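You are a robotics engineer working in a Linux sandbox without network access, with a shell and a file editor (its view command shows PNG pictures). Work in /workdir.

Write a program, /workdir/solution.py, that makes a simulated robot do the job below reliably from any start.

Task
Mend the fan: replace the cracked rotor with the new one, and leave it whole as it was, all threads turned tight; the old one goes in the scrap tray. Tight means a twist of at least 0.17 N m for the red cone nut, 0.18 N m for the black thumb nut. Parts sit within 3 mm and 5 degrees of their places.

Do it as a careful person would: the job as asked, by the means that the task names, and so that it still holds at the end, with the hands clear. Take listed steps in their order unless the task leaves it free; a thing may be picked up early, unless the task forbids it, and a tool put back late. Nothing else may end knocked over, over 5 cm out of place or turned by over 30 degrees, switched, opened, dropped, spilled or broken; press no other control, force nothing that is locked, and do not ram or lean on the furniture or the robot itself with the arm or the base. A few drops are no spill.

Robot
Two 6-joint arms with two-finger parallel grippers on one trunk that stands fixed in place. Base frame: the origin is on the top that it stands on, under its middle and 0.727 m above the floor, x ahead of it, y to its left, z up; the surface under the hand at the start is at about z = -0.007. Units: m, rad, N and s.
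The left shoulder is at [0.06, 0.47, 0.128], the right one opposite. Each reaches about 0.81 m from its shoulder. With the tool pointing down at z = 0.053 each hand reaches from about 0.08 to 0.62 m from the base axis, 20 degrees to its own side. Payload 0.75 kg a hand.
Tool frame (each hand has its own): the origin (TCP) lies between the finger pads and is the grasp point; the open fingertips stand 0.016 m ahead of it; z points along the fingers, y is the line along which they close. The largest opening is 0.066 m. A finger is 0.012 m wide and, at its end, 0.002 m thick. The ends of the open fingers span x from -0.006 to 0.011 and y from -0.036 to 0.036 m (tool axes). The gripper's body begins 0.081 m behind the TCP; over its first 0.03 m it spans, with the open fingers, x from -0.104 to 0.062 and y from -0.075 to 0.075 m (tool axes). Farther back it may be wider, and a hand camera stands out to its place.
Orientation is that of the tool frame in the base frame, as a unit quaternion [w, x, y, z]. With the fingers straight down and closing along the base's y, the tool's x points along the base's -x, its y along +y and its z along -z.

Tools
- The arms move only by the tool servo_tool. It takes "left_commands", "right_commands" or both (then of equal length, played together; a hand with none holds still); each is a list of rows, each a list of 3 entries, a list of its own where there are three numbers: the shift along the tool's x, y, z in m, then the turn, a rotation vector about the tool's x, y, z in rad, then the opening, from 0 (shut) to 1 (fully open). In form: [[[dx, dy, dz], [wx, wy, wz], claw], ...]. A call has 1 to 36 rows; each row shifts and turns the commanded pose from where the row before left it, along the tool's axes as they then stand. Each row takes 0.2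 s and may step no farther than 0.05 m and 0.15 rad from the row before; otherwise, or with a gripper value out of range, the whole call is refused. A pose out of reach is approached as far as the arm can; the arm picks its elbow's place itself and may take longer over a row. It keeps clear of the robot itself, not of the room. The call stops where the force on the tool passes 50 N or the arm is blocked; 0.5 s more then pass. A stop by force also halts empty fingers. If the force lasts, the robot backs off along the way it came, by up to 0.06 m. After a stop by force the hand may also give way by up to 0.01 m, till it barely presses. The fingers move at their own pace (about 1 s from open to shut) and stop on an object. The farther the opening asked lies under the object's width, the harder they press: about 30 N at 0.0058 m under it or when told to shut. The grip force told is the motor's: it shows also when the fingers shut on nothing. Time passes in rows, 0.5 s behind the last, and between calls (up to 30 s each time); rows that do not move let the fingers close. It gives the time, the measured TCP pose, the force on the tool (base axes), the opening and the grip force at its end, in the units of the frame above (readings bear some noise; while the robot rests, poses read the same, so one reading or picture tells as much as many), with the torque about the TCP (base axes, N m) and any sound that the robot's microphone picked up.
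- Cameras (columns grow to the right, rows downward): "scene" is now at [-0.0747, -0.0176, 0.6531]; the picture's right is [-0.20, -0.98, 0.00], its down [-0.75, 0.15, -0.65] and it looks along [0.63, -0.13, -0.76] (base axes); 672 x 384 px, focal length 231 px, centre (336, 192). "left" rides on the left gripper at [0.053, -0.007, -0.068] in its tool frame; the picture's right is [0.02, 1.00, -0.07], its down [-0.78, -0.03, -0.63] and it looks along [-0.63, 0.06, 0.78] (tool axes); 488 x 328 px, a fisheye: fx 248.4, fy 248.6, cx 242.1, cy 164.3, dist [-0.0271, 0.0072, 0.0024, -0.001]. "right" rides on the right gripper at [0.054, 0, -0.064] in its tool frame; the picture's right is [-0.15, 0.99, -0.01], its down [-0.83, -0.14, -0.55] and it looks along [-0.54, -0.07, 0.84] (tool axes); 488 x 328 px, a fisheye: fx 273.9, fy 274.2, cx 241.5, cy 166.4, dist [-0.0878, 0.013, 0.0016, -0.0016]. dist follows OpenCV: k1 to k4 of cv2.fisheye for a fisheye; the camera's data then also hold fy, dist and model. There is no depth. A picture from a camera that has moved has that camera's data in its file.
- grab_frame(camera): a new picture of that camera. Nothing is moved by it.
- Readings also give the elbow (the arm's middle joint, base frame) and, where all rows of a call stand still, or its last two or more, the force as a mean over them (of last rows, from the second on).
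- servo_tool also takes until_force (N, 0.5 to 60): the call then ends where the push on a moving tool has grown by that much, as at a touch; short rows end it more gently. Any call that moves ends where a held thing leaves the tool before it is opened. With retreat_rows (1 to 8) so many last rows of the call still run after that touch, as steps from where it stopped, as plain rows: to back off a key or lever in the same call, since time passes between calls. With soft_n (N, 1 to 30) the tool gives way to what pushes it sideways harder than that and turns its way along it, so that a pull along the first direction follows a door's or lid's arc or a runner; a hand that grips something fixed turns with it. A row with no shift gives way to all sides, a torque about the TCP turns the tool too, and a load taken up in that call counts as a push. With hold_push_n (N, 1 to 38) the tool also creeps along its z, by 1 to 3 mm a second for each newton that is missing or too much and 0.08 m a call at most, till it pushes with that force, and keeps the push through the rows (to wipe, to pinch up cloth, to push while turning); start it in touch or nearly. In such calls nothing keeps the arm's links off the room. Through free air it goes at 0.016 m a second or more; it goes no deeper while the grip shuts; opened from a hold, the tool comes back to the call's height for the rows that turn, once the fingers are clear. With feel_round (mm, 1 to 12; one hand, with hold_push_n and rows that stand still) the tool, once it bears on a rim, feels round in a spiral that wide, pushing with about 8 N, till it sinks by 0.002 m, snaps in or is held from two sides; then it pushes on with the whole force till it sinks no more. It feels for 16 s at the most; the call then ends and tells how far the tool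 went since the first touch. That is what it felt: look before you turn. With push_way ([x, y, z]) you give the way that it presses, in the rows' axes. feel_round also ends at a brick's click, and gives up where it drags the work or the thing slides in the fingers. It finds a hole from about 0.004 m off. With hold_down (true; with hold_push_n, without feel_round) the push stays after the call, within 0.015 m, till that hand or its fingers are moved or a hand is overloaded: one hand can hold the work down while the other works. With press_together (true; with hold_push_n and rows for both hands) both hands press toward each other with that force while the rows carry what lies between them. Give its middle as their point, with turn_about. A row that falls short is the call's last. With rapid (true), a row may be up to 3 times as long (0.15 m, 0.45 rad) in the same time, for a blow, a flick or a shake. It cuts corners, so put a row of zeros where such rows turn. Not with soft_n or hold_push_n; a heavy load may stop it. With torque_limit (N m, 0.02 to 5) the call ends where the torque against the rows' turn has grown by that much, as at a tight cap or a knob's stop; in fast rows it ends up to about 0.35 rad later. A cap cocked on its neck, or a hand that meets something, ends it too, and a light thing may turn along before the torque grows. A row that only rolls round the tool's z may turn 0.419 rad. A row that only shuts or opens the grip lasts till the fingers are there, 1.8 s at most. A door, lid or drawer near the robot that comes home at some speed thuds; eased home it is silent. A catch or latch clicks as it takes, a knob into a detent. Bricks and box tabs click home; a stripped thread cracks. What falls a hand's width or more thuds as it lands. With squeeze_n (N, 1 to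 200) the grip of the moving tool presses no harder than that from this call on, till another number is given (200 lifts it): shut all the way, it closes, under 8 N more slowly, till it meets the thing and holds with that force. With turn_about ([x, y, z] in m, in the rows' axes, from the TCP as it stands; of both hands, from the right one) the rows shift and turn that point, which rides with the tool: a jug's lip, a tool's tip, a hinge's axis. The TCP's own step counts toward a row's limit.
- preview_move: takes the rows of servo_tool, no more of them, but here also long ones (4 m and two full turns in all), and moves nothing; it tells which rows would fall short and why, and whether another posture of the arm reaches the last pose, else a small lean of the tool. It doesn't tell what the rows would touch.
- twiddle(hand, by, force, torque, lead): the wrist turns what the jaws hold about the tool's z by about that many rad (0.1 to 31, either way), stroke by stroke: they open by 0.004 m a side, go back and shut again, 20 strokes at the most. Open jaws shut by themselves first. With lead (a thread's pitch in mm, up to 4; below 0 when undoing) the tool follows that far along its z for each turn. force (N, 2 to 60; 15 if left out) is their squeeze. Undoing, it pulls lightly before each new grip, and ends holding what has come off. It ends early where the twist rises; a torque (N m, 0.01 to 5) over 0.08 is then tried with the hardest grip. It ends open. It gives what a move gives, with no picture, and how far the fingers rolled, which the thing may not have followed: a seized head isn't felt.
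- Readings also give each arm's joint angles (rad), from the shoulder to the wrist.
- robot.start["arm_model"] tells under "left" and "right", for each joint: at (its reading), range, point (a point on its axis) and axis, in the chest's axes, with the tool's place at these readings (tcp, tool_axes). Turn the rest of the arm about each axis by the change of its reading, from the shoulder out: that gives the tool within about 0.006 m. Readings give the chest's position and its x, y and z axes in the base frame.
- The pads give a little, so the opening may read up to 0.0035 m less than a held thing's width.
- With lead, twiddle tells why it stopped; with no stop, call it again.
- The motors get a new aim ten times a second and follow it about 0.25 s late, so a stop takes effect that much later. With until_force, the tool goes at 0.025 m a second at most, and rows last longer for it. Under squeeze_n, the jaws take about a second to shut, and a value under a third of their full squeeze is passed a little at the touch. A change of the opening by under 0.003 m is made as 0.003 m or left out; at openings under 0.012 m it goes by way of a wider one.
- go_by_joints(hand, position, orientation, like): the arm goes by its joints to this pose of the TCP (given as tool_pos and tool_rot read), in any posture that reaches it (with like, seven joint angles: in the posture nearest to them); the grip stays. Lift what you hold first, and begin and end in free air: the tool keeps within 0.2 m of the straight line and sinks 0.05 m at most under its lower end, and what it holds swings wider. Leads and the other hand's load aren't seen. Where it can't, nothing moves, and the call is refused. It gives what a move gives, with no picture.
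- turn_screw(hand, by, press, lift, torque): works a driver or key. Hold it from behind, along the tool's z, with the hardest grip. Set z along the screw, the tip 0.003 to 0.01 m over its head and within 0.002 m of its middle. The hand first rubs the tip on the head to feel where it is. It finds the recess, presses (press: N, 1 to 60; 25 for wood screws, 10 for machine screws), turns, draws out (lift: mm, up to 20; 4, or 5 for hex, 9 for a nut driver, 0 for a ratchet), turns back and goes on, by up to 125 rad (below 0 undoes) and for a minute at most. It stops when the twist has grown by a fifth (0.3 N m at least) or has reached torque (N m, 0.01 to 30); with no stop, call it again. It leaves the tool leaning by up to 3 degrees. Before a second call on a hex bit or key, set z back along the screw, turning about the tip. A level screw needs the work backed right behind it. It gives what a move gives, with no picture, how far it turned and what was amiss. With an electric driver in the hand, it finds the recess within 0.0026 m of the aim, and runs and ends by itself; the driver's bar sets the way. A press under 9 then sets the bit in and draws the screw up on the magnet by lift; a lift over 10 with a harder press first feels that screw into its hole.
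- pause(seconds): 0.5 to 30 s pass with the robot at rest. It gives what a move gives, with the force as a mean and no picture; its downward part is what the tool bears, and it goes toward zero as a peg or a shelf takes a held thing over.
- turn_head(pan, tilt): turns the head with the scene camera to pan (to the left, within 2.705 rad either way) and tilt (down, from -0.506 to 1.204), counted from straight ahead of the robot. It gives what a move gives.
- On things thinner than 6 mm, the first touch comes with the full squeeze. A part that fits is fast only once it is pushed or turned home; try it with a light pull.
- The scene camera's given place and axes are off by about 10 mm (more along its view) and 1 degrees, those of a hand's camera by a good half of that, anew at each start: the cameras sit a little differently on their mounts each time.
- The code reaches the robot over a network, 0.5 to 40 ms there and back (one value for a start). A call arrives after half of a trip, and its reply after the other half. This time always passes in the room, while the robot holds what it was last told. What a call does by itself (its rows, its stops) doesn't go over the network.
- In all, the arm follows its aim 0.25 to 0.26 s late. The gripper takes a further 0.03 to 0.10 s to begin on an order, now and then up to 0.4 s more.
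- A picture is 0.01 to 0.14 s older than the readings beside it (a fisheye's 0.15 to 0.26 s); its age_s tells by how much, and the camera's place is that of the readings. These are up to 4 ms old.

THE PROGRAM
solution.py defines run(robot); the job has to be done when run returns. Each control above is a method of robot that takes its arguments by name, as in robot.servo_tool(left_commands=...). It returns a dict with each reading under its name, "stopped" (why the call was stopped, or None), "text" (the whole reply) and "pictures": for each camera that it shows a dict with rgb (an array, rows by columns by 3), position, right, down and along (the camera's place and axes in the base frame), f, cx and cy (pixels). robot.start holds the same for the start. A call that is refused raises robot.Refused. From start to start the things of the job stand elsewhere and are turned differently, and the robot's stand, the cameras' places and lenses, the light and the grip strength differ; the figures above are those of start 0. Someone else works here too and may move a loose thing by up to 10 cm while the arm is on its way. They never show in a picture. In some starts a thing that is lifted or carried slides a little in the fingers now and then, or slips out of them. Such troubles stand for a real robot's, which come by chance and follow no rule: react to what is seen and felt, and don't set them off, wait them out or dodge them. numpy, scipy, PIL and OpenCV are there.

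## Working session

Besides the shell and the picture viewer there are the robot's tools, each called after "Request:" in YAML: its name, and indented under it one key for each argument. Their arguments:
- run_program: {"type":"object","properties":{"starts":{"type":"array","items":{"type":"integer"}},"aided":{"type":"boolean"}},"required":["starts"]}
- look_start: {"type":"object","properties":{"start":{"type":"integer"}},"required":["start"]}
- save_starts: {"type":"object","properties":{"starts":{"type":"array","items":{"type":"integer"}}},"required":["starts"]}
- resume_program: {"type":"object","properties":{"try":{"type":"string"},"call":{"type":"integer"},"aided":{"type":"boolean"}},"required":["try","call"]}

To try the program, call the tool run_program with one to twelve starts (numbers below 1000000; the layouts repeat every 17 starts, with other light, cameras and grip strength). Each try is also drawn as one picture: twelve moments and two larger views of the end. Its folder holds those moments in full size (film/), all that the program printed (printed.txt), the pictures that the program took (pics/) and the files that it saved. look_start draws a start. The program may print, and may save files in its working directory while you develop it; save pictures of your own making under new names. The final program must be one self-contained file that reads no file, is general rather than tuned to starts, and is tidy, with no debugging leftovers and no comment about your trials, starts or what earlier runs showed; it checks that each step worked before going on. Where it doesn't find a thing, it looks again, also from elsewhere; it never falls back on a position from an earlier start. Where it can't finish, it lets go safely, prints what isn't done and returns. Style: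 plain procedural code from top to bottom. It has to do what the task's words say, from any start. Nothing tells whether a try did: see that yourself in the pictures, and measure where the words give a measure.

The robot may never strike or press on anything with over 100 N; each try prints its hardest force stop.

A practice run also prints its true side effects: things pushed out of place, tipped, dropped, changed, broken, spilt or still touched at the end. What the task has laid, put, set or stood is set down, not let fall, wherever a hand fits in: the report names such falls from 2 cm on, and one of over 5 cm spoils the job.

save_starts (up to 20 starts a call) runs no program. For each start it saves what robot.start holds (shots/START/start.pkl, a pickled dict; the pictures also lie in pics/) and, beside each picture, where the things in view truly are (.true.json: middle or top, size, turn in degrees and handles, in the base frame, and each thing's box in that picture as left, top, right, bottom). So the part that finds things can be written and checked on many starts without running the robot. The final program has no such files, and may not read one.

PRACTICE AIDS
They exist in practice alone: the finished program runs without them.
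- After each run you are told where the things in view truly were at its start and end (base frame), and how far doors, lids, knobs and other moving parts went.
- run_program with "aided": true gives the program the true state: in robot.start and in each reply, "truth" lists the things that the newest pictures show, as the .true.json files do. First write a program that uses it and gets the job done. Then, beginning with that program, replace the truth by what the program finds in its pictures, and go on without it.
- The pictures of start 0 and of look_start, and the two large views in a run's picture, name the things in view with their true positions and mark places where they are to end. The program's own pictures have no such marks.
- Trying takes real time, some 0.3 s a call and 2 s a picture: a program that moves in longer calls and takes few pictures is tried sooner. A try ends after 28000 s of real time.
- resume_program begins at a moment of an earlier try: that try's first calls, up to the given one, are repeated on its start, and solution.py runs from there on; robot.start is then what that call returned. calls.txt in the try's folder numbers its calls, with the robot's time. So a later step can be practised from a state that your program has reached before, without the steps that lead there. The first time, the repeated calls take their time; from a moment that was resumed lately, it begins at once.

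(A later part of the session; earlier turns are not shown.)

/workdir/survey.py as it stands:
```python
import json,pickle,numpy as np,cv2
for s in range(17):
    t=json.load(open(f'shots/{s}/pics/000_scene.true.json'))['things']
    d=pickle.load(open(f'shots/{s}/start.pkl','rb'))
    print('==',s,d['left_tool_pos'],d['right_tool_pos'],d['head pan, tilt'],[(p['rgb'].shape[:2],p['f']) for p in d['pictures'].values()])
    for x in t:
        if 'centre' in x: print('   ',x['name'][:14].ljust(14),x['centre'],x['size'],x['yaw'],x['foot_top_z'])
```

View /workdir/pics/all0.png

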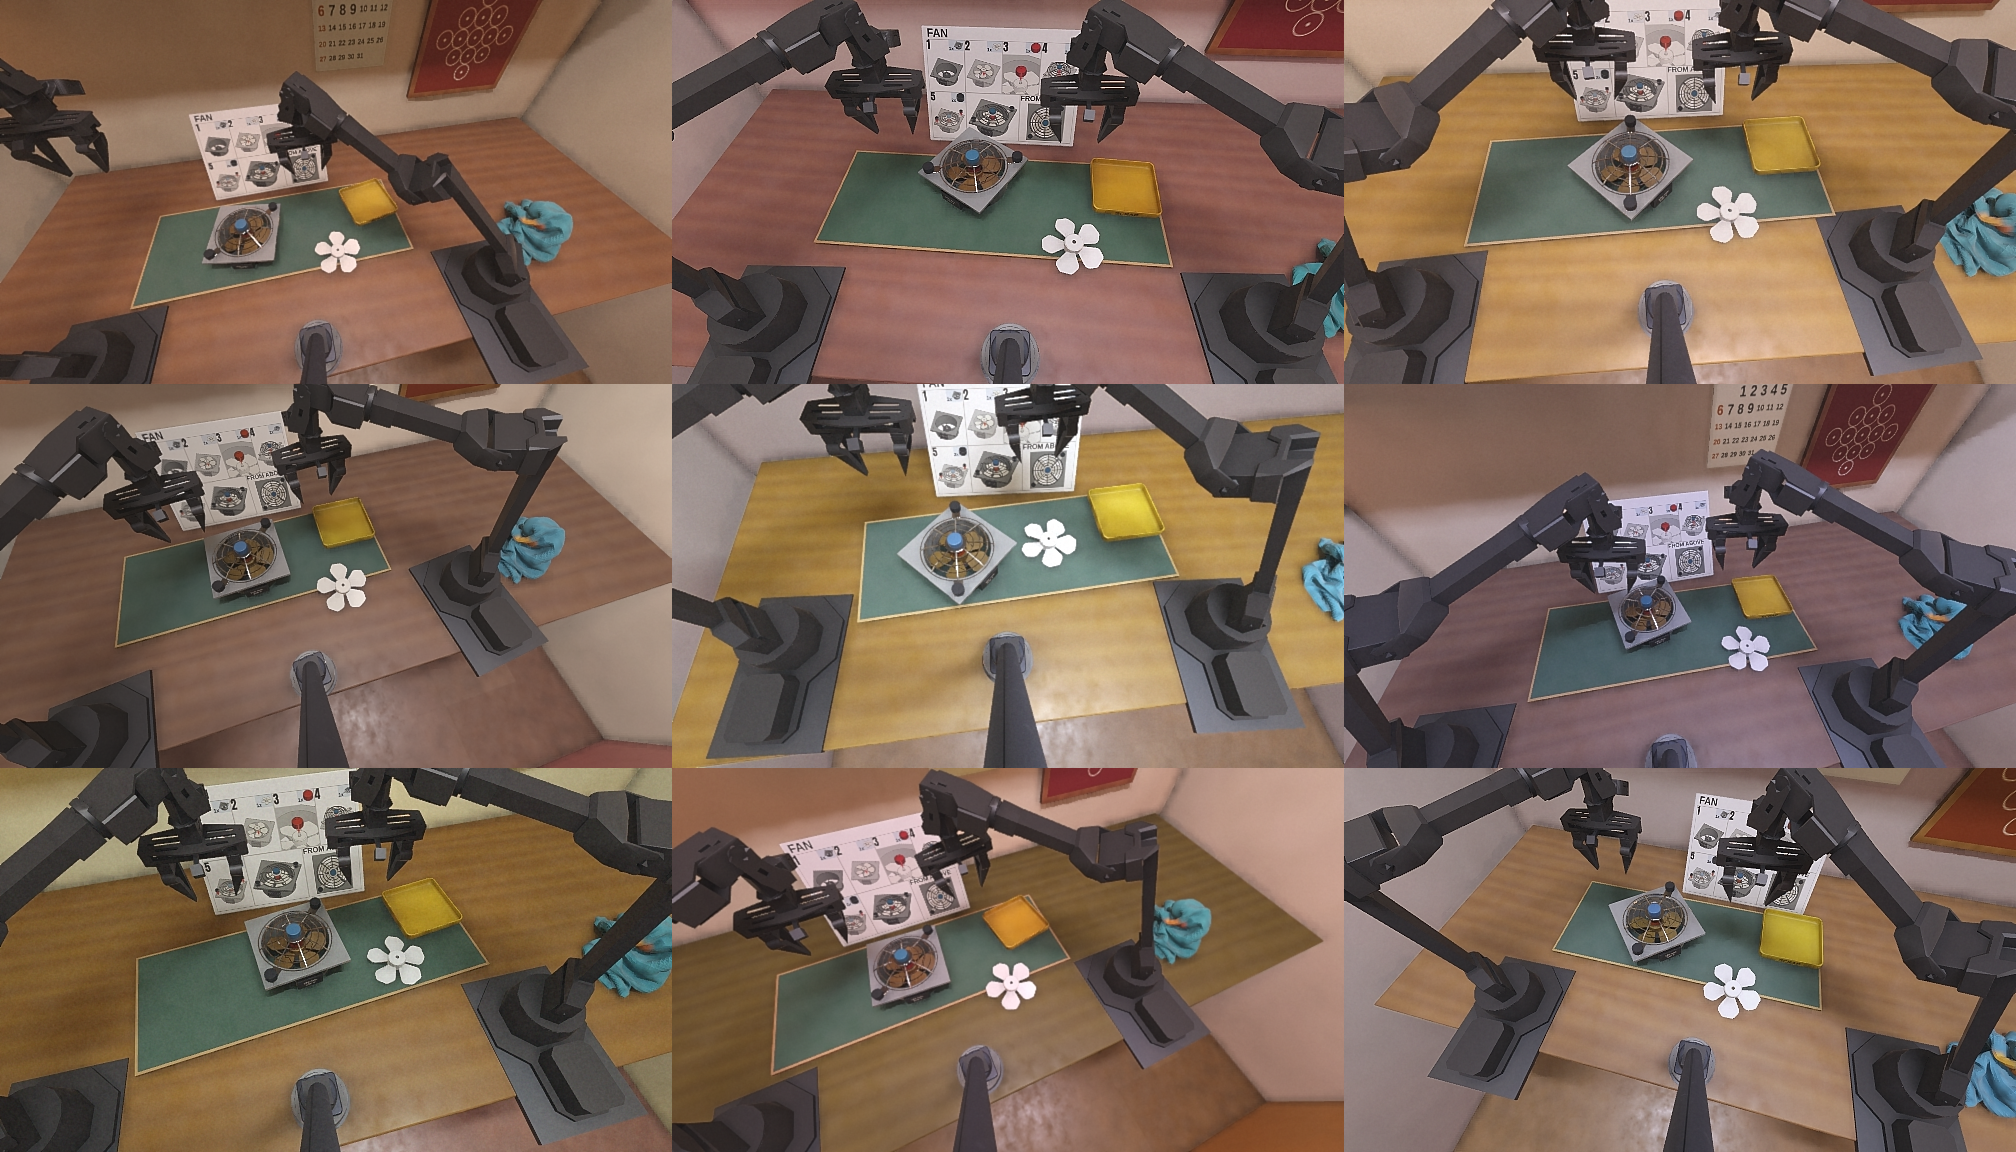

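View /workdir/pics/all1.png

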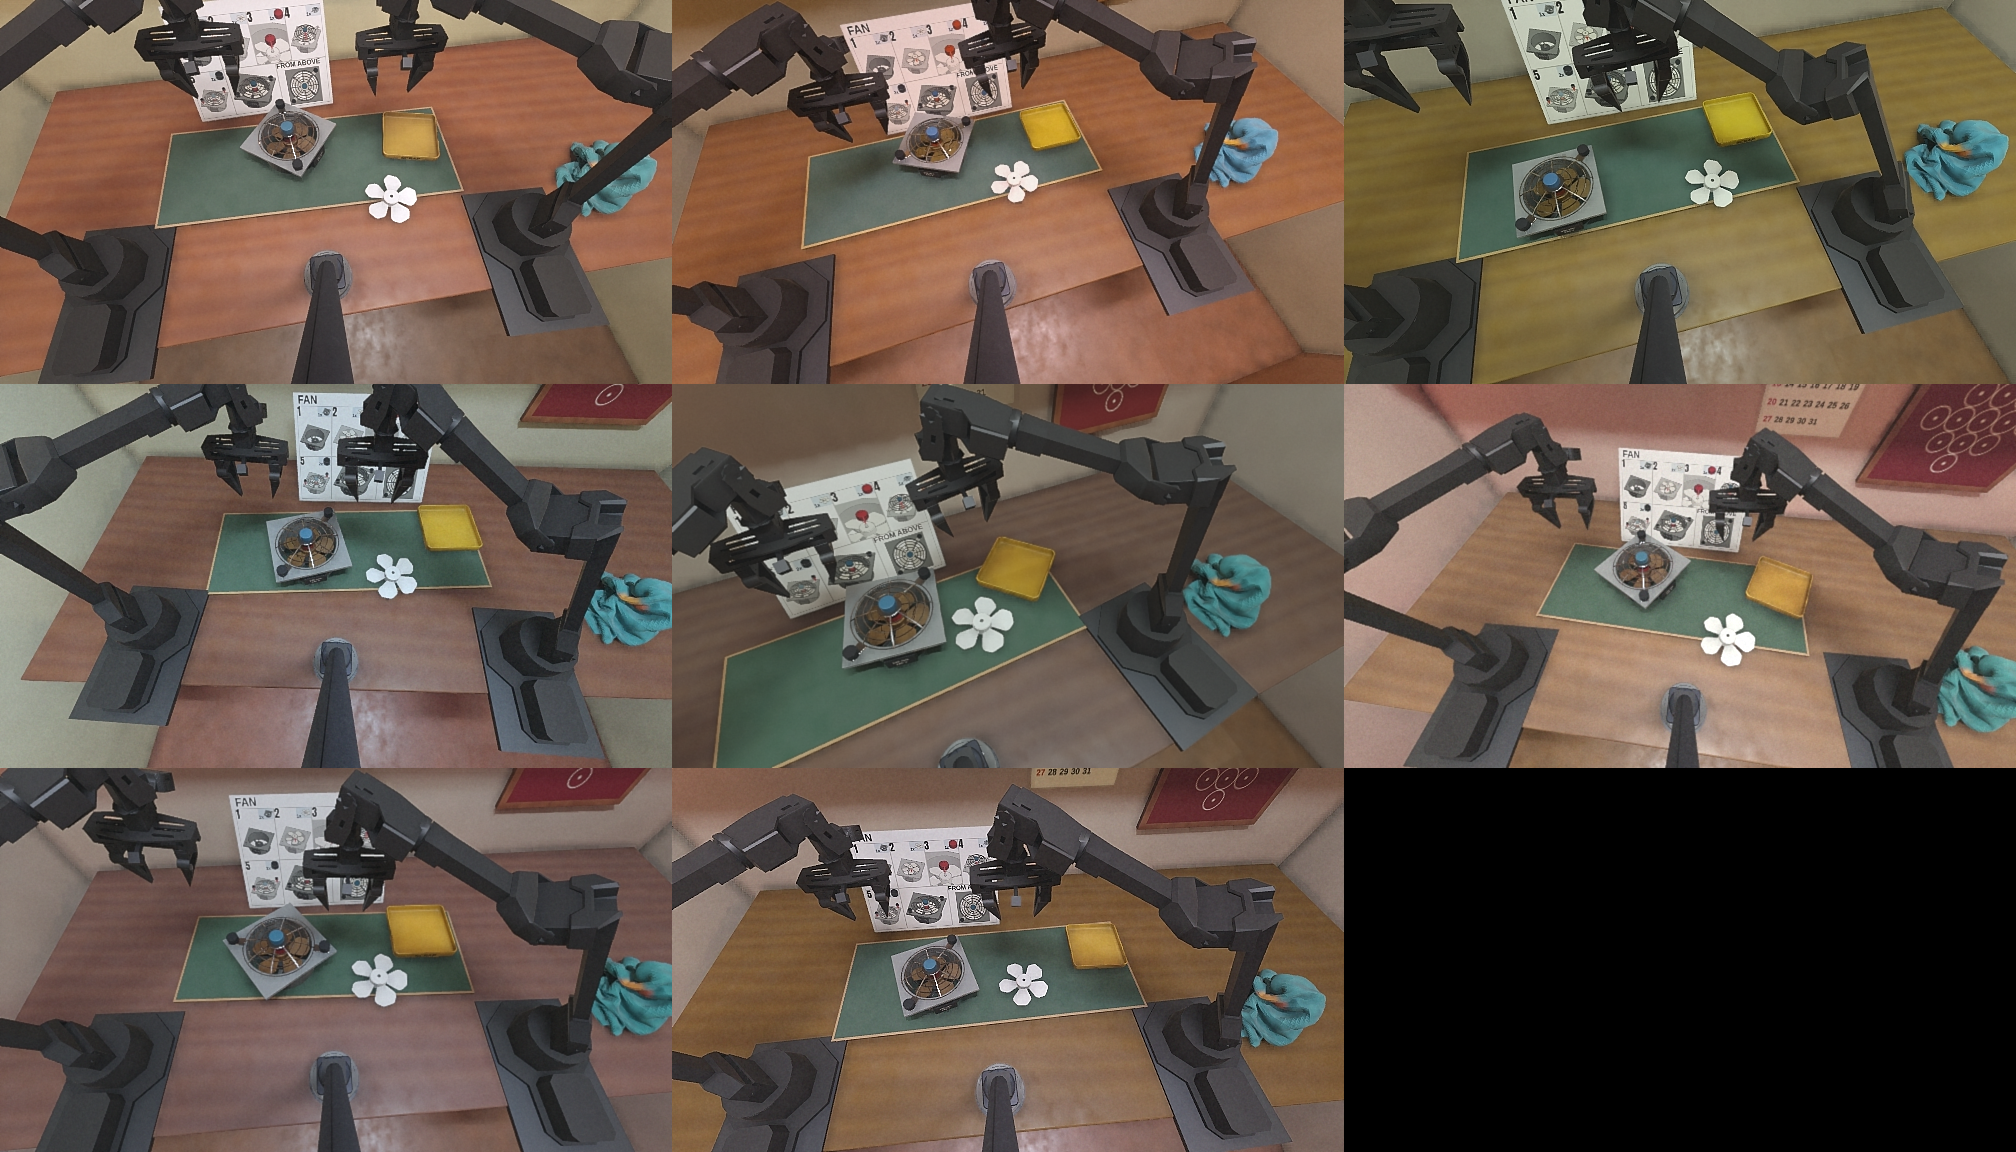

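```bash
cd /workdir; python3 survey.py | tail -57 | grep -v "leaflet\|fan le\|cracked\|red cone\|wire" ; cat > solution.py <<'E'
import numpy as np, pickle
from scipy.spatial.transform import Rotation as Rot
LOG=[]
def quat(q): return Rot.from_quat([q[1],q[2],q[3],q[0]]).as_matrix()
DOWN=np.diag([-1.,1,-1])
def Rz(a): return Rot.from_rotvec([0,0,a]).as_matrix()
def Ry(a): return Rot.from_rotvec([0,a,0]).as_matrix()
def run(robot):
    s=robot.start
    print([a for a in dir(robot) if not a.startswith('_')])
    cmd={h:[np.array(s[h+'_tool_pos']),quat(s[h+'_tool_rot'])] for h in('left','right')}
    def move(h,p,R,g=1,**k):
        p0,R0=cmd[h]; p=np.array(p,float)
        w=Rot.from_matrix(R0.T@R).as_rotvec()
        n=int(max(np.linalg.norm(p-p0)/0.03,np.linalg.norm(w)/0.12))+1
        rows=[];Rc=R0
        for i in range(n):
            rows.append([(Rc.T@(p-p0)/n).tolist(),(w/n).tolist(),g]);Rc=Rc@Rot.from_rotvec(w/n).as_matrix()
        r=robot.servo_tool(**{h+'_commands':rows},**k)
        cmd[h]=[p,R]
        print(h,'cmd',p,'err',np.round((np.array(r[h+'_tool_pos'])-p)*1000,1),np.round(np.degrees(Rot.from_matrix(quat(r[h+'_tool_rot'])@R.T).as_rotvec()),2),r[h+'_wrist_force'],r['stopped'],r['time_s'],list(r.get('pictures',{})))
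        LOG.append(r)
        return r
    def pic(c):
        r=robot.grab_frame(camera=c);LOG.append(r);return r
    T={t['name']:t for t in s['truth']}
    fan=np.array(T['exhaust fan frame']['centre']);lf=np.array(T['exhaust fan leaflet']['centre']);nr=np.array(T['new rotor']['centre'])
    r=move('left',[0.3,0.38,0.28],DOWN); print(r['text'])
    for dy in(-0.1,0,0.1):
        r=move('right',[lf[0]-0.13,lf[1]+dy,0.21],Ry(-0.9)@DOWN)
        r=pic('right')
    print(r['text'], r.keys())
    move('right',[nr[0],nr[1],0.21],DOWN);pic('right')
    move('right',[nr[0]-0.04,nr[1],0.09],DOWN);pic('right')
    move('right',[nr[0],nr[1],0.06],DOWN);pic('right')
    move('right',[nr[0],nr[1],0.2],DOWN,0);pic('right')
    move('right',[0.3,-0.3,0.25],DOWN,0);pic('right');pic('scene')
    move('left',[fan[0]-0.1,fan[1],0.2],DOWN);pic('left')
    move('left',[fan[0]-0.05,fan[1],0.15],DOWN);pic('left')
    move('left',[fan[0]-0.15,fan[1],0.15],DOWN)
    move('left',[fan[0]-0.16,fan[1],0.08],DOWN);pic('left')
    move('left',[fan[0]-0.15,fan[1],0.2],DOWN)
    pickle.dump(LOG,open('log.pkl','wb'))
E
```

```text
    scrap tray     [0.391, -0.278, 0.014] [0.15, 0.15, 0.021] -88.0 [0.004, 0.024]
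== 12 [0.3027, 0.1828, 0.2459] [0.2824, -0.0533, 0.273] [0.047, 1.094] [((384, 672), 250.4), ((328, 488), 267.0), ((328, 488), 274.2)]
    exhaust fan fr [0.297, 0.098, 0.046] [0.199, 0.199, 0.089] -72.0 [0.001, 0.09]
    new rotor      [0.243, -0.144, 0.014] [0.136, 0.143, 0.025] 166.0 [0.001, 0.026]
    black thumb nu [0.197, 0.149, 0.086] [0.026, 0.026, 0.017] -72.0 [0.078, 0.094]
    black thumb nu [0.396, 0.048, 0.086] [0.026, 0.026, 0.017] -72.0 [0.078, 0.094]
    fan repair boa [0.338, -0.015, -0.003] [0.805, 0.29, 0.008] -84.0 [-0.007, 0.001]
    scrap tray     [0.429, -0.327, 0.013] [0.168, 0.168, 0.023] 96.0 [0.001, 0.024]
== 13 [0.337, 0.105, 0.2434] [0.3114, -0.1652, 0.2734] [-0.501, 0.916] [((384, 672), 302.9), ((328, 488), 256.0), ((328, 488), 284.1)]
    exhaust fan fr [0.341, 0.022, 0.044] [0.202, 0.202, 0.09] -103.0 [-0.001, 0.089]
    new rotor      [0.255, -0.15, 0.011] [0.138, 0.144, 0.025] -105.0 [-0.001, 0.024]
    black thumb nu [0.281, 0.117, 0.085] [0.027, 0.027, 0.017] -103.0 [0.076, 0.093]
    black thumb nu [0.402, -0.072, 0.085] [0.027, 0.027, 0.017] -103.0 [0.076, 0.093]
    fan repair boa [0.298, 0.012, -0.006] [0.78, 0.284, 0.008] -93.0 [-0.01, -0.001]
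    scrap tray     [0.365, -0.302, 0.01] [0.17, 0.17, 0.023] 131.0 [-0.001, 0.022]
== 14 [0.3357, 0.2883, 0.2527] [0.3372, -0.0982, 0.2502] [0.089, 0.965] [((384, 672), 247.8), ((328, 488), 283.4), ((328, 488), 270.9)]
    exhaust fan fr [0.354, 0.147, 0.052] [0.201, 0.201, 0.09] -33.0 [0.007, 0.096]
    new rotor      [0.176, -0.105, 0.019] [0.137, 0.144, 0.025] -169.0 [0.007, 0.032]
    black thumb nu [0.244, 0.125, 0.092] [0.026, 0.026, 0.017] -33.0 [0.084, 0.101]
    black thumb nu [0.463, 0.17, 0.092] [0.026, 0.026, 0.017] -33.0 [0.084, 0.101]
    fan repair boa [0.318, 0.051, 0.002] [0.764, 0.286, 0.008] -94.0 [-0.002, 0.007]
    scrap tray     [0.358, -0.266, 0.018] [0.169, 0.169, 0.023] 158.0 [0.007, 0.03]
== 15 [0.3051, 0.2867, 0.2953] [0.2843, -0.0388, 0.2493] [-0.031, 1.011] [((384, 672), 269.2), ((328, 488), 260.3), ((328, 488), 278.1)]
    exhaust fan fr [0.301, 0.127, 0.051] [0.204, 0.204, 0.091] -143.0 [0.005, 0.096]
    new rotor      [0.235, -0.123, 0.018] [0.14, 0.146, 0.026] -22.0 [0.005, 0.031]
    black thumb nu [0.317, 0.24, 0.092] [0.027, 0.027, 0.017] -143.0 [0.083, 0.101]
    black thumb nu [0.285, 0.014, 0.092] [0.027, 0.027, 0.017] -143.0 [0.083, 0.101]
    fan repair boa [0.328, 0.014, 0.001] [0.763, 0.277, 0.009] -90.0 [-0.004, 0.005]
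    scrap tray     [0.384, -0.258, 0.017] [0.172, 0.172, 0.024] -90.0 [0.005, 0.029]
== 16 [0.3399, 0.2446, 0.2453] [0.2786, -0.068, 0.2684] [-0.103, 0.986] [((384, 672), 260.3), ((328, 488), 251.2), ((328, 488), 275.4)]
    exhaust fan fr [0.283, 0.143, 0.044] [0.183, 0.183, 0.082] -73.0 [0.003, 0.085]
    new rotor      [0.257, -0.086, 0.015] [0.125, 0.131, 0.023] 96.0 [0.003, 0.026]
    black thumb nu [0.193, 0.191, 0.081] [0.024, 0.024, 0.015] -73.0 [0.073, 0.089]
    black thumb nu [0.373, 0.094, 0.081] [0.024, 0.024, 0.015] -73.0 [0.073, 0.089]
    fan repair boa [0.304, -0.002, -0.001] [0.803, 0.3, 0.008] -90.0 [-0.005, 0.003]
    scrap tray     [0.358, -0.317, 0.014] [0.154, 0.154, 0.021] 86.0 [0.003, 0.024]
```

Request:
run_program:
  starts: [1]
  aided: true

```text
start 1: the program ran to its end; ended at 23 s after 26 calls; force stops 0; side effects: none; picture: runs/003_start1/film.png
truly, at the start (base frame, m): exhaust fan frame middle [0.398, 0.093, 0.045], turned -125.0 degrees; new rotor middle [0.222, -0.134, 0.014], turned 89.0 degrees; wire guard middle [0.398, 0.093, 0.091], turned -125.0 degrees; red cone nut middle [0.398, 0.093, 0.069], turned -125.0 degrees; black thumb nut middle [0.38, 0.196, 0.083], turned -125.0 degrees; black thumb nut middle [0.416, -0.01, 0.083], turned -125.0 degrees; cracked rotor middle [0.396, 0.091, 0.046], turned -125.0 degrees; scrap tray top [0.381, -0.276, 0.006], turned 84.0 degrees; scrap tray middle [0.381, -0.276, 0.013], turned -96.0 degrees; fan repair board middle [0.341, 0.044, -0.002], turned -93.0 degrees; exhaust fan leaflet middle [0.633, 0.03, 0.121], turned -93.0 degrees
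truly, at the end (base frame, m): exhaust fan frame middle [0.398, 0.093, 0.045], turned -125.0 degrees; new rotor middle [0.222, -0.134, 0.014], turned 89.0 degrees; wire guard middle [0.398, 0.093, 0.091], turned -125.0 degrees; red cone nut middle [0.398, 0.093, 0.069], turned -125.0 degrees; black thumb nut middle [0.416, -0.01, 0.083], turned -125.0 degrees; cracked rotor middle [0.396, 0.091, 0.046], turned -125.0 degrees; scrap tray top [0.381, -0.276, 0.006], turned 84.0 degrees; fan repair board middle [0.341, 0.044, -0.002], turned -93.0 degrees; scrap tray middle [0.381, -0.276, 0.013], turned -96.0 degrees; small teal t-shirt middle [0.138, -0.688, 0.028], its own corners (two of the hem, then the upper outer ends) [[0.064, -0.68, -0.005], [0.129, -0.68, -0.005], [0.187, -0.779, -0.005], [0.084, -0.601, -0.005]], the middle of its top edge [0.227, -0.712, -0.005], 21% lying open; exhaust fan leaflet middle [0.633, 0.03, 0.121], turned -93.0 degrees
['Refused', 'start']
left cmd [0.3  0.38 0.28] err [ 1.9  0.2 -0.3] [-0.46 -0.11  0.46] [3.3, -1.8, 2.7] None 1.7 []
time_s: 1.7
left_tool_pos: [0.3019, 0.3802, 0.2797]
left_tool_rot: [0.001, -0.004, 1.0, -0.004]
left_wrist_force: [3.3, -1.8, 2.7]
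left_ft_torque: [0.03, -0.07, 0.07]
left_gripper_width: 0.0659
left_grip_force: 0.0
left_joint angles: [0.351, -0.323, 0.0, 1.733, 0.005, 1.73, 0.358]
left_elbow: [0.024, 0.4829, 0.431]
right_tool_pos: [0.3313, -0.1183, 0.2436]
right_tool_rot: [-0.007, -0.004, 1.0, -0.01]
right_wrist_force: [0.7, 0.5, 0.0]
right_ft_torque: [-0.01, 0.06, -0.03]
right_gripper_width: 0.0659
right_grip_force: 0.1
right_joint angles: [0.915, 0.328, 0.0, 1.073, 0.0, 1.765, 0.904]
right_elbow: [0.1542, -0.3489, 0.3932]
left joints allow a turn about the tool's z of: [3.316, -2.618]
chest position: [-0.0001, 0.0001, 0.128]
chest axes: [[1.0, 0.0, 0.0], [0.0, 1.0, 0.0], [0.0, 0.0, 1.0]]
head pan, tilt: [0.03, 0.967]
right cmd [ 0.503 -0.07   0.21 ] err [-0.3 -1.   6.6] [ 0.72  0.23 -0.16] [0.7, 0.6, 1.6] None 3.8 []
right cmd [0.503 0.03  0.21 ] err [ -0.1 -10.   -3.8] [-0.31  0.49 -0.41] [-4.2, -7.4, -1.3] None 5.3 []
right cmd [0.503 0.13  0.21 ] err [   0.4 -109.4   -1.5] [ 0.2   0.13 -0.41] [-2.9, -5.5, -1.0] None 6.0 []
taken dict_keys(['stopped', 'text', 'taken', 'truth', 'pictures'])
right cmd [ 0.222 -0.134  0.21 ] err [   0.4 -105.3    1.6] [ 0.46 -0.46  0.11] [1.8, 3.7, 1.4] None 9.2 []
right cmd [ 0.182 -0.134  0.09 ] err [   2.  -107.3    3.7] [ 1.03 -0.57  0.11] [0.8, 0.0, 1.8] None 10.8 []
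right cmd [ 0.222 -0.134  0.06 ] err [  -2.3 -110.2   -0.3] [ 0.11 -0.23  0.11] [-2.3, -3.1, -0.8] None 11.7 []
right cmd [ 0.222 -0.134  0.2  ] err [  -2.1 -109.3   -6.3] [-0.34  0.34  0.23] [-0.4, 0.3, -3.2] None 13.2 []
right cmd [ 0.3  -0.3   0.25] err [  -5.3 -108.4   -4.2] [ 0.8   0.34 -0.11] [-4.0, -0.4, -3.7] None 15.1 []
left cmd [0.298 0.093 0.2  ] err [-0.2  4.1 -2.7] [ 0.46 -0.11 -0.11] [-3.8, 6.2, -2.0] None 17.7 []
left cmd [0.348 0.093 0.15 ] err [-2.8  1.6 -0.2] [0.57 0.   0.11] [-4.1, 5.2, -1.2] None 18.8 []
left cmd [0.248 0.093 0.15 ] err [ 3.5 -1.3 -4.1] [ 0.92  0.   -0.23] [2.8, -6.4, 1.1] None 20.1 []
left cmd [0.238 0.093 0.08 ] err [ 4.9 -0.3  5.9] [-0.23 -0.57  0.  ] [1.4, -0.2, 1.1] None 21.2 []
left cmd [0.248 0.093 0.2  ] err [ -3.   -1.1 -11.8] [ 1.49  0.23 -0.11] [-0.7, 0.3, -1.9] None 22.8 []
```

```bash
cd /workdir; ls runs/003_start1 runs/003_start1/pics runs/003_start1/film; cat runs/003_start1/calls.txt | head; python3 -c "
import pickle,cv2,numpy as np
L=pickle.load(open('runs/003_start1/log.pkl','rb'))
for i in (3,5): print(L[i]['text'][:600]); print(L[i].keys())
ims=[p['rgb'][::-1,::-1,::-1] for r in L for c,p in r.get('pictures',{}).items() if c!='scene']
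print(len(ims))
cv2.imwrite('pics/a.png',cv2.resize(np.hstack(ims[:2]),None,fx=2,fy=2,interpolation=cv2.INTER_CUBIC))
cv2.imwrite('pics/b.png',cv2.resize(np.vstack([np.hstack([ims[7],ims[8]]),np.hstack(ims[9:11])]),None,fx=2,fy=2,interpolation=cv2.INTER_CUBIC))
"
```

```text
runs/003_start1:
calls.txt
film
film.png
log.pkl
pics
printed.txt
solution.py

runs/003_start1/film:
00_0s.png
01_0s.png
02_5s.png
03_5s.png
04_11s.png
05_11s.png
06_15s.png
07_15s.png
08_21s.png
09_21s.png
10_23s.png
11_23s.png

runs/003_start1/pics:
000_left.json
000_left.png
000_right.json
000_right.png
000_scene.json
000_scene.png
003_right.json
003_right.png
006_right.json
006_right.png
008_right.json
008_right.png
010_right.json
010_right.png
013_right.json
013_right.png
015_right.json
015_right.png
017_right.json
017_right.png
019_right.json
019_right.png
020_scene.json
020_scene.png
022_left.json
022_left.png
024_left.json
024_left.png
028_left.json
028_left.png
1 1.7 s servo_tool
2 3.8 s servo_tool
3 3.9 s grab_frame
4 5.3 s servo_tool
5 5.3 s grab_frame
6 6.0 s servo_tool
7 6.0 s grab_frame
8 9.2 s servo_tool
9 9.2 s grab_frame
10 10.8 s servo_tool
time_s: 5.3
left_tool_pos: [0.3011, 0.3805, 0.2798]
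left_tool_rot: [0.0, -0.003, 1.0, -0.003]
left_wrist_force: [3.8, -2.8, 2.1]
left_ft_torque: [0.03, -0.04, 0.08]
left_gripper_width: 0.0659
left_grip_force: 0.0
left_joint angles: [0.351, -0.325, 0.0, 1.735, 0.007, 1.73, 0.356]
left_elbow: [0.0229, 0.4832, 0.4308]
right_tool_pos: [0.5029, 0.02, 0.2062]
right_tool_rot: [0.431, 0.002, 0.902, -0.004]
right_wrist_force: [-4.2, -7.4, -1.3]
right_ft_torque: [0.03, -0.09, -0.02]
right_gripper_width: 0.0659
right_grip_force: 0.0
right_joint angles: [1.042, 0.972, 0.0, 0.314, -0.759, 1.375, 1.011]
rig
dict_keys(['stopped', 'text', 'time_s', 'left_tool_pos', 'left_tool_rot', 'left_wrist_force', 'left_ft_torque', 'left_gripper_width', 'left_grip_force', 'left_joint angles', 'left_elbow', 'right_tool_pos', 'right_tool_rot', 'right_wrist_force', 'right_ft_torque', 'right_gripper_width', 'right_grip_force', 'right_joint angles', 'right_elbow', 'right hand out of reach, approached as far as the arm can', "right joints allow a turn about the tool's z of", 'chest position', 'chest axes', 'head pan, tilt', 'truth', 'pictures'])
time_s: 6.0
left_tool_pos: [0.3011, 0.3805, 0.2798]
left_tool_rot: [0.0, -0.003, 1.0, -0.003]
left_wrist_force: [3.8, -2.6, 2.5]
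left_ft_torque: [0.03, -0.07, 0.09]
left_gripper_width: 0.0659
left_grip_force: 0.1
left_joint angles: [0.351, -0.325, 0.0, 1.735, 0.007, 1.73, 0.356]
left_elbow: [0.0229, 0.4832, 0.4308]
right_tool_pos: [0.5034, 0.0206, 0.2085]
right_tool_rot: [0.434, 0.004, 0.901, 0.0]
right_wrist_force: [-2.9, -5.5, -1.0]
right_ft_torque: [0.03, -0.05, -0.01]
right_gripper_width: 0.0659
right_grip_force: 0.0
right_joint angles: [1.042, 0.984, 0.0, 0.286, -0.759, 1.382, 1.005]
righ
dict_keys(['stopped', 'text', 'time_s', 'left_tool_pos', 'left_tool_rot', 'left_wrist_force', 'left_ft_torque', 'left_gripper_width', 'left_grip_force', 'left_joint angles', 'left_elbow', 'right_tool_pos', 'right_tool_rot', 'right_wrist_force', 'right_ft_torque', 'right_gripper_width', 'right_grip_force', 'right_joint angles', 'right_elbow', 'right hand out of reach, approached as far as the arm can', "right joints allow a turn about the tool's z of", 'chest position', 'chest axes', 'head pan, tilt', 'truth', 'pictures'])
11
```

View /workdir/pics/a.png

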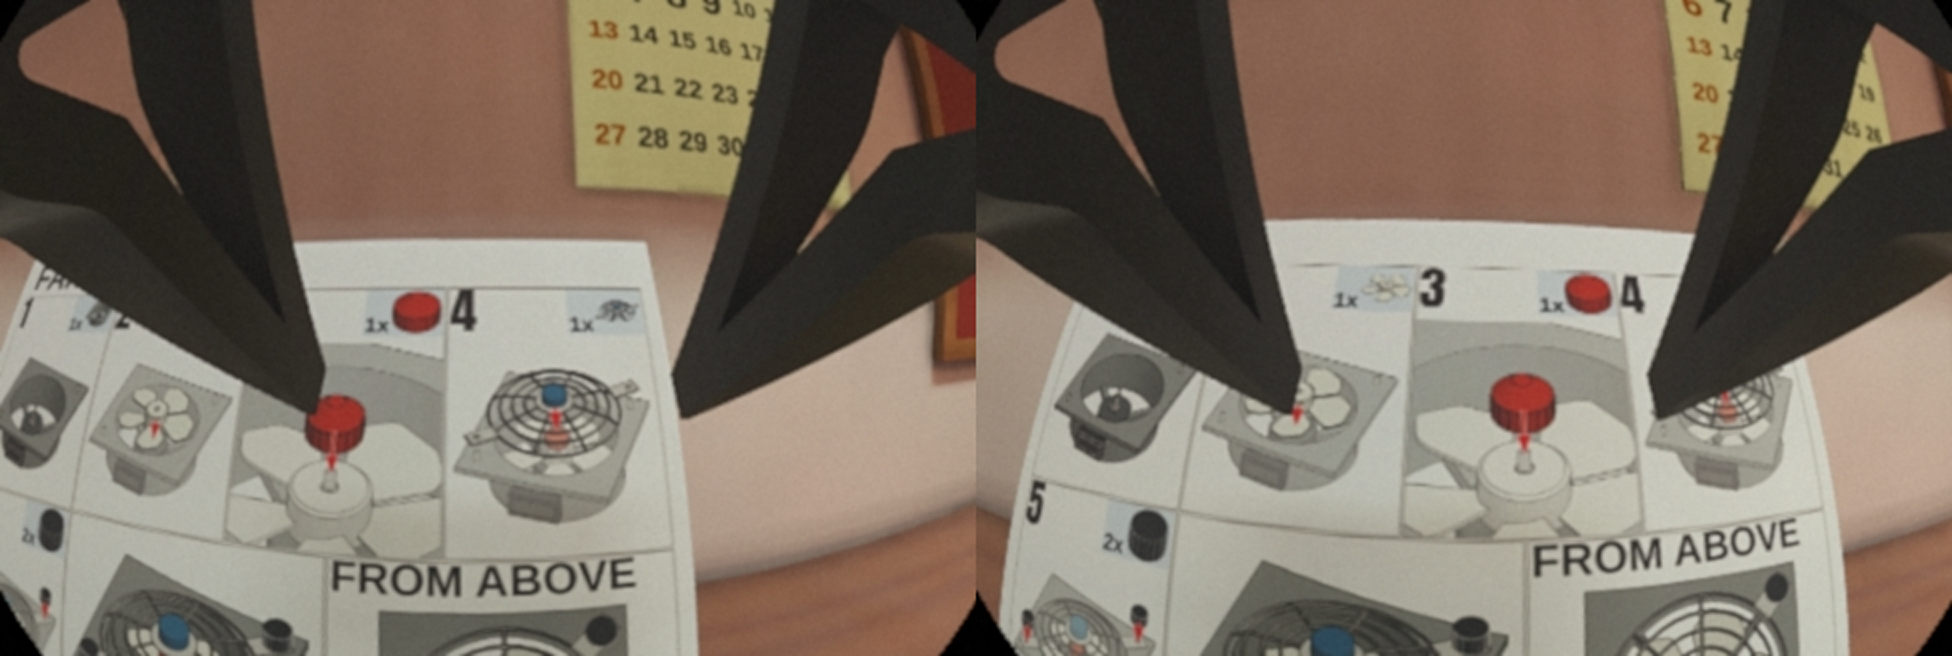

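View /workdir/pics/b.png

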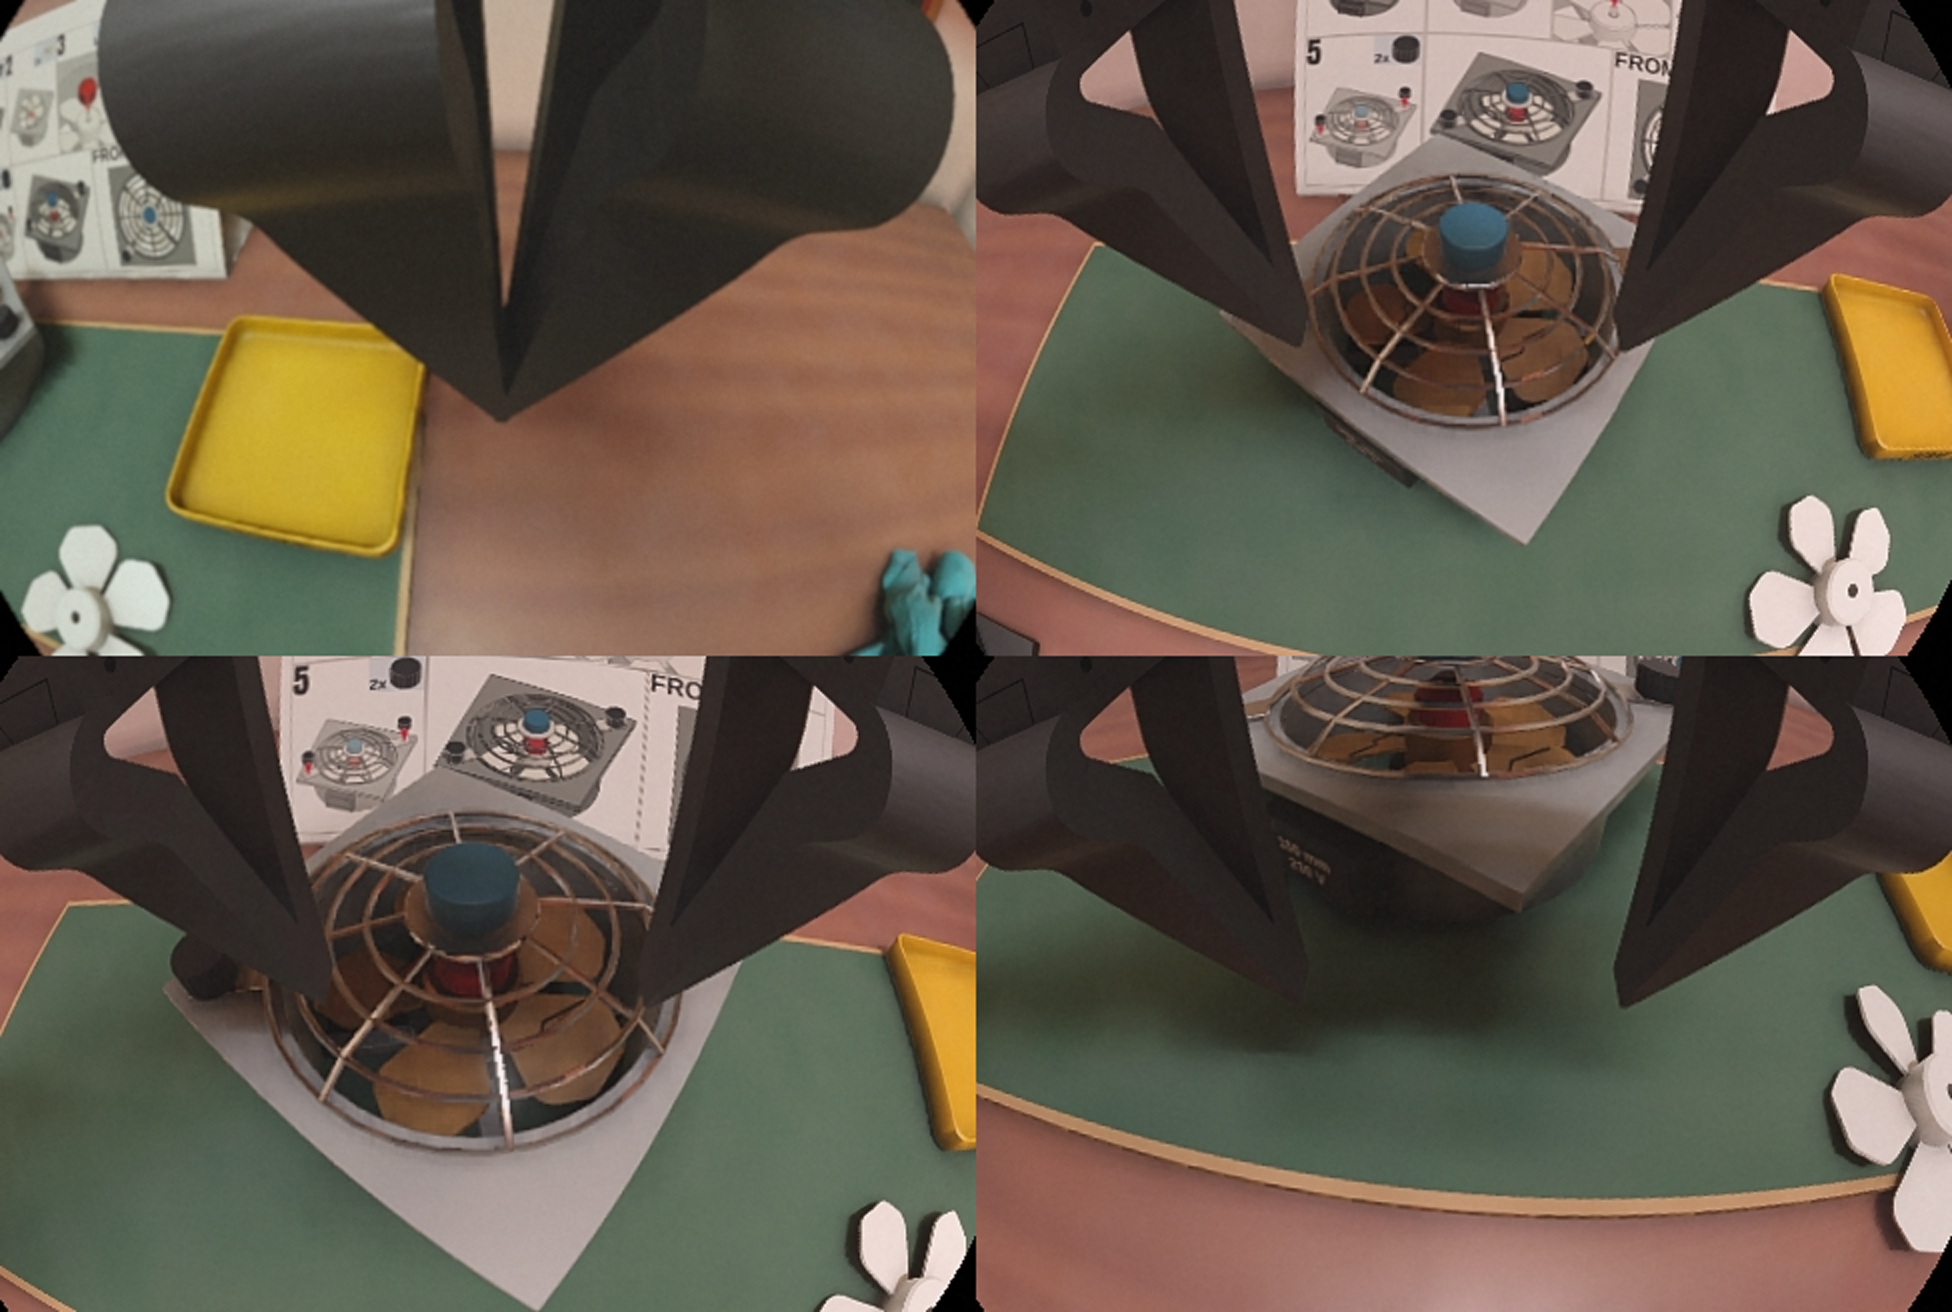

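```bash
cd /workdir; mkdir -p dev; cat > dev/base0.py <<'E'
import numpy as np, pickle, cv2
from scipy.spatial.transform import Rotation as Rot
LOG=[]
def quat(q): return Rot.from_quat([q[1],q[2],q[3],q[0]]).as_matrix()
DOWN=np.diag([-1.,1,-1])
def rv(v): return Rot.from_rotvec(v).as_matrix()
def lg(R): return Rot.from_matrix(R).as_rotvec()
def Rz(a): return rv([0,0,a])
def Ry(a): return rv([0,a,0])
J6=[0,1,3,4,5,6]
def fk(m,q,jac=False):
    R=np.eye(3);t=np.array([0,0,0.128]);ax=[];pt=[]
    for i,j in enumerate(J6):
        a=np.array(m['axis'][j]);a=a/np.linalg.norm(a);p=np.array(m['point'][j])
        ax.append(R@a);pt.append(R@p+t)
        Q=rv(a*(q[i]-m['at'][j]));t=t+R@(p-Q@p);R=R@Q
    p=R@np.array(m['tcp'])+t
    U,_,V=np.linalg.svd(np.array(m['tool_axes']).T)
    Rt=R@U@V
    if jac: return p,Rt,np.array([np.r_[np.cross(a,p-c),a] for a,c in zip(ax,pt)]).T
    return p,Rt
def ik(m,p,R,q):
    q=np.array(q,float)
    for i in range(60):
        p0,R0,J=fk(m,q,True);e=np.r_[p-p0,lg(R@R0.T)]
        if np.abs(e).max()<1e-6: return q
        d=np.linalg.solve(J.T@J+1e-5*np.eye(6),J.T@e);q+=d*min(1,0.3/np.abs(d).max())
    return None
def jq(r,h): return np.array(r[h+'_joint angles'])[J6]
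E
cat dev/base0.py > solution.py; cat >> solution.py <<'E'
def run(robot):
    s=robot.start;M=s['arm_model']
    LOG.append(s)
    cmd={h:list(fk(M[h],np.array(M[h]['at'])[J6])) for h in('left','right')}
    def move(h,p,R,g=1,still=0,**k):
        p0,R0=cmd[h]; p=np.array(p,float)
        w=lg(R0.T@R)
        n=int(max(np.linalg.norm(p-p0)/0.02,np.linalg.norm(w)/0.12))+1
        rows=[];Rc=R0
        for i in range(n):
            rows.append([(Rc.T@(p-p0)/n).tolist(),(w/n).tolist(),g]);Rc=Rc@rv(w/n)
        rows+=[[[0,0,0],[0,0,0],g]]*still
        r=robot.servo_tool(**{h+'_commands':rows},**k)
        cmd[h]=[p,R];r['cmd']=(h,p,R)
        LOG.append(r)
        return r
    def pic(c):
        r=robot.grab_frame(camera=c);LOG.append(r);return r
    T={t['name']:t for t in s['truth']}
    fan=np.array(T['exhaust fan frame']['centre'])
    rng=np.random.default_rng(0)
    move('right',[0.3,-0.3,0.25],DOWN)
    for h,sg in(('left',1),('right',-1)):
        q=jq(s,h)
        for g in (0,0.25,0.5,0.75,1):
            move(h,[0.33,0.3*sg,0.2],DOWN,g,still=4);pic(h)
        n=0
        for i in range(2000):
            if n>=24: break
            yaw=rng.uniform(-1.3,1.3)-sg*0.8
            R=rv(np.r_[rng.normal(0,0.06,2),0])@Rz(yaw)@DOWN
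            p=np.r_[fan[:2]+rng.uniform(-0.06,0.06,2),rng.uniform(0.15,0.24)]
            q2=ik(M[h],p,R,q)
            if q2 is None or q2[2]<0.45 or q2[4]>2.1: continue
            n+=1
            move(h,p,R);move(h,p,R,still=2);pic(h)
        move(h,[0.3,0.2*sg,0.22],DOWN)
        # joint hysteresis
        q0=ik(M[h],np.array([0.3,0.1*sg,0.2]),Rz(-0.5*sg)@DOWN,q)
        move(h,*fk(M[h],q0))
        if h=='left':
          for a in list(range(0,10))+list(range(10,-10,-1))+list(range(-10,1)):
            move(h,*fk(M[h],q0+a*0.004*np.array([1,1,-1,1,1,1])))['hy']=a
        move(h,[0.3,0.35*sg,0.25],DOWN)
    pickle.dump(LOG,open('log.pkl','wb'))
E
```

```text
(no output)
```

Request:
run_program:
  starts: [2,6]
  aided: true

```text
start 2: the program ran to its end; ended at 227 s after 212 calls; force stops 0; side effects: none; picture: runs/004_start2/film.png
truly, at the start (base frame, m): exhaust fan frame middle [0.306, 0.044, 0.051], turned -48.0 degrees; new rotor middle [0.187, -0.164, 0.02], turned -65.0 degrees; wire guard middle [0.306, 0.044, 0.099], turned -48.0 degrees; red cone nut middle [0.306, 0.044, 0.077], turned -48.0 degrees; black thumb nut middle [0.197, 0.049, 0.091], turned -48.0 degrees; black thumb nut middle [0.414, 0.038, 0.091], turned -48.0 degrees; cracked rotor middle [0.308, 0.042, 0.053], turned -48.0 degrees; scrap tray top [0.361, -0.328, 0.012], turned -92.0 degrees; fan repair board middle [0.311, -0.002, 0.003], turned -92.0 degrees; scrap tray middle [0.361, -0.328, 0.019], turned 88.0 degrees; exhaust fan leaflet middle [0.591, -0.017, 0.123], turned -93.0 degrees
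truly, at the end (base frame, m): exhaust fan frame middle [0.306, 0.044, 0.051], turned -48.0 degrees; new rotor middle [0.187, -0.164, 0.02], turned -65.0 degrees; wire guard middle [0.306, 0.044, 0.099], turned -48.0 degrees; red cone nut middle [0.306, 0.044, 0.077], turned -48.0 degrees; black thumb nut middle [0.197, 0.049, 0.091], turned -48.0 degrees; black thumb nut middle [0.414, 0.038, 0.091], turned -48.0 degrees; cracked rotor middle [0.308, 0.042, 0.053], turned -48.0 degrees; scrap tray top [0.361, -0.328, 0.012], turned -92.0 degrees; scrap tray middle [0.361, -0.328, 0.019], turned 88.0 degrees; fan repair board middle [0.311, -0.002, 0.003], turned -92.0 degrees

start 6: the program ran to its end; ended at 227 s after 212 calls; force stops 0; side effects: none; picture: runs/004_start6/film.png
truly, at the start (base frame, m): exhaust fan frame middle [0.324, -0.013, 0.048], turned -81.0 degrees; new rotor middle [0.255, -0.237, 0.018], turned -85.0 degrees; wire guard middle [0.324, -0.013, 0.094], turned -81.0 degrees; red cone nut middle [0.324, -0.013, 0.073], turned -81.0 degrees; black thumb nut middle [0.24, 0.049, 0.086], turned -81.0 degrees; black thumb nut middle [0.409, -0.075, 0.086], turned -81.0 degrees; cracked rotor middle [0.325, -0.016, 0.05], turned -81.0 degrees; scrap tray top [0.394, -0.348, 0.01], turned -82.0 degrees; fan repair board middle [0.305, -0.039, 0.002], turned -85.0 degrees; scrap tray middle [0.394, -0.348, 0.017], turned 98.0 degrees; exhaust fan leaflet middle [0.597, -0.025, 0.127], turned -91.0 degrees
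truly, at the end (base frame, m): exhaust fan frame middle [0.324, -0.013, 0.048], turned -81.0 degrees; new rotor middle [0.255, -0.237, 0.018], turned -85.0 degrees; wire guard middle [0.324, -0.013, 0.094], turned -81.0 degrees; red cone nut middle [0.324, -0.013, 0.073], turned -81.0 degrees; black thumb nut middle [0.24, 0.049, 0.086], turned -81.0 degrees; black thumb nut middle [0.409, -0.075, 0.086], turned -81.0 degrees; cracked rotor middle [0.325, -0.016, 0.05], turned -81.0 degrees; scrap tray top [0.394, -0.348, 0.01], turned -82.0 degrees; scrap tray middle [0.394, -0.348, 0.017], turned 98.0 degrees; fan repair board middle [0.305, -0.039, 0.002], turned -85.0 degrees
```

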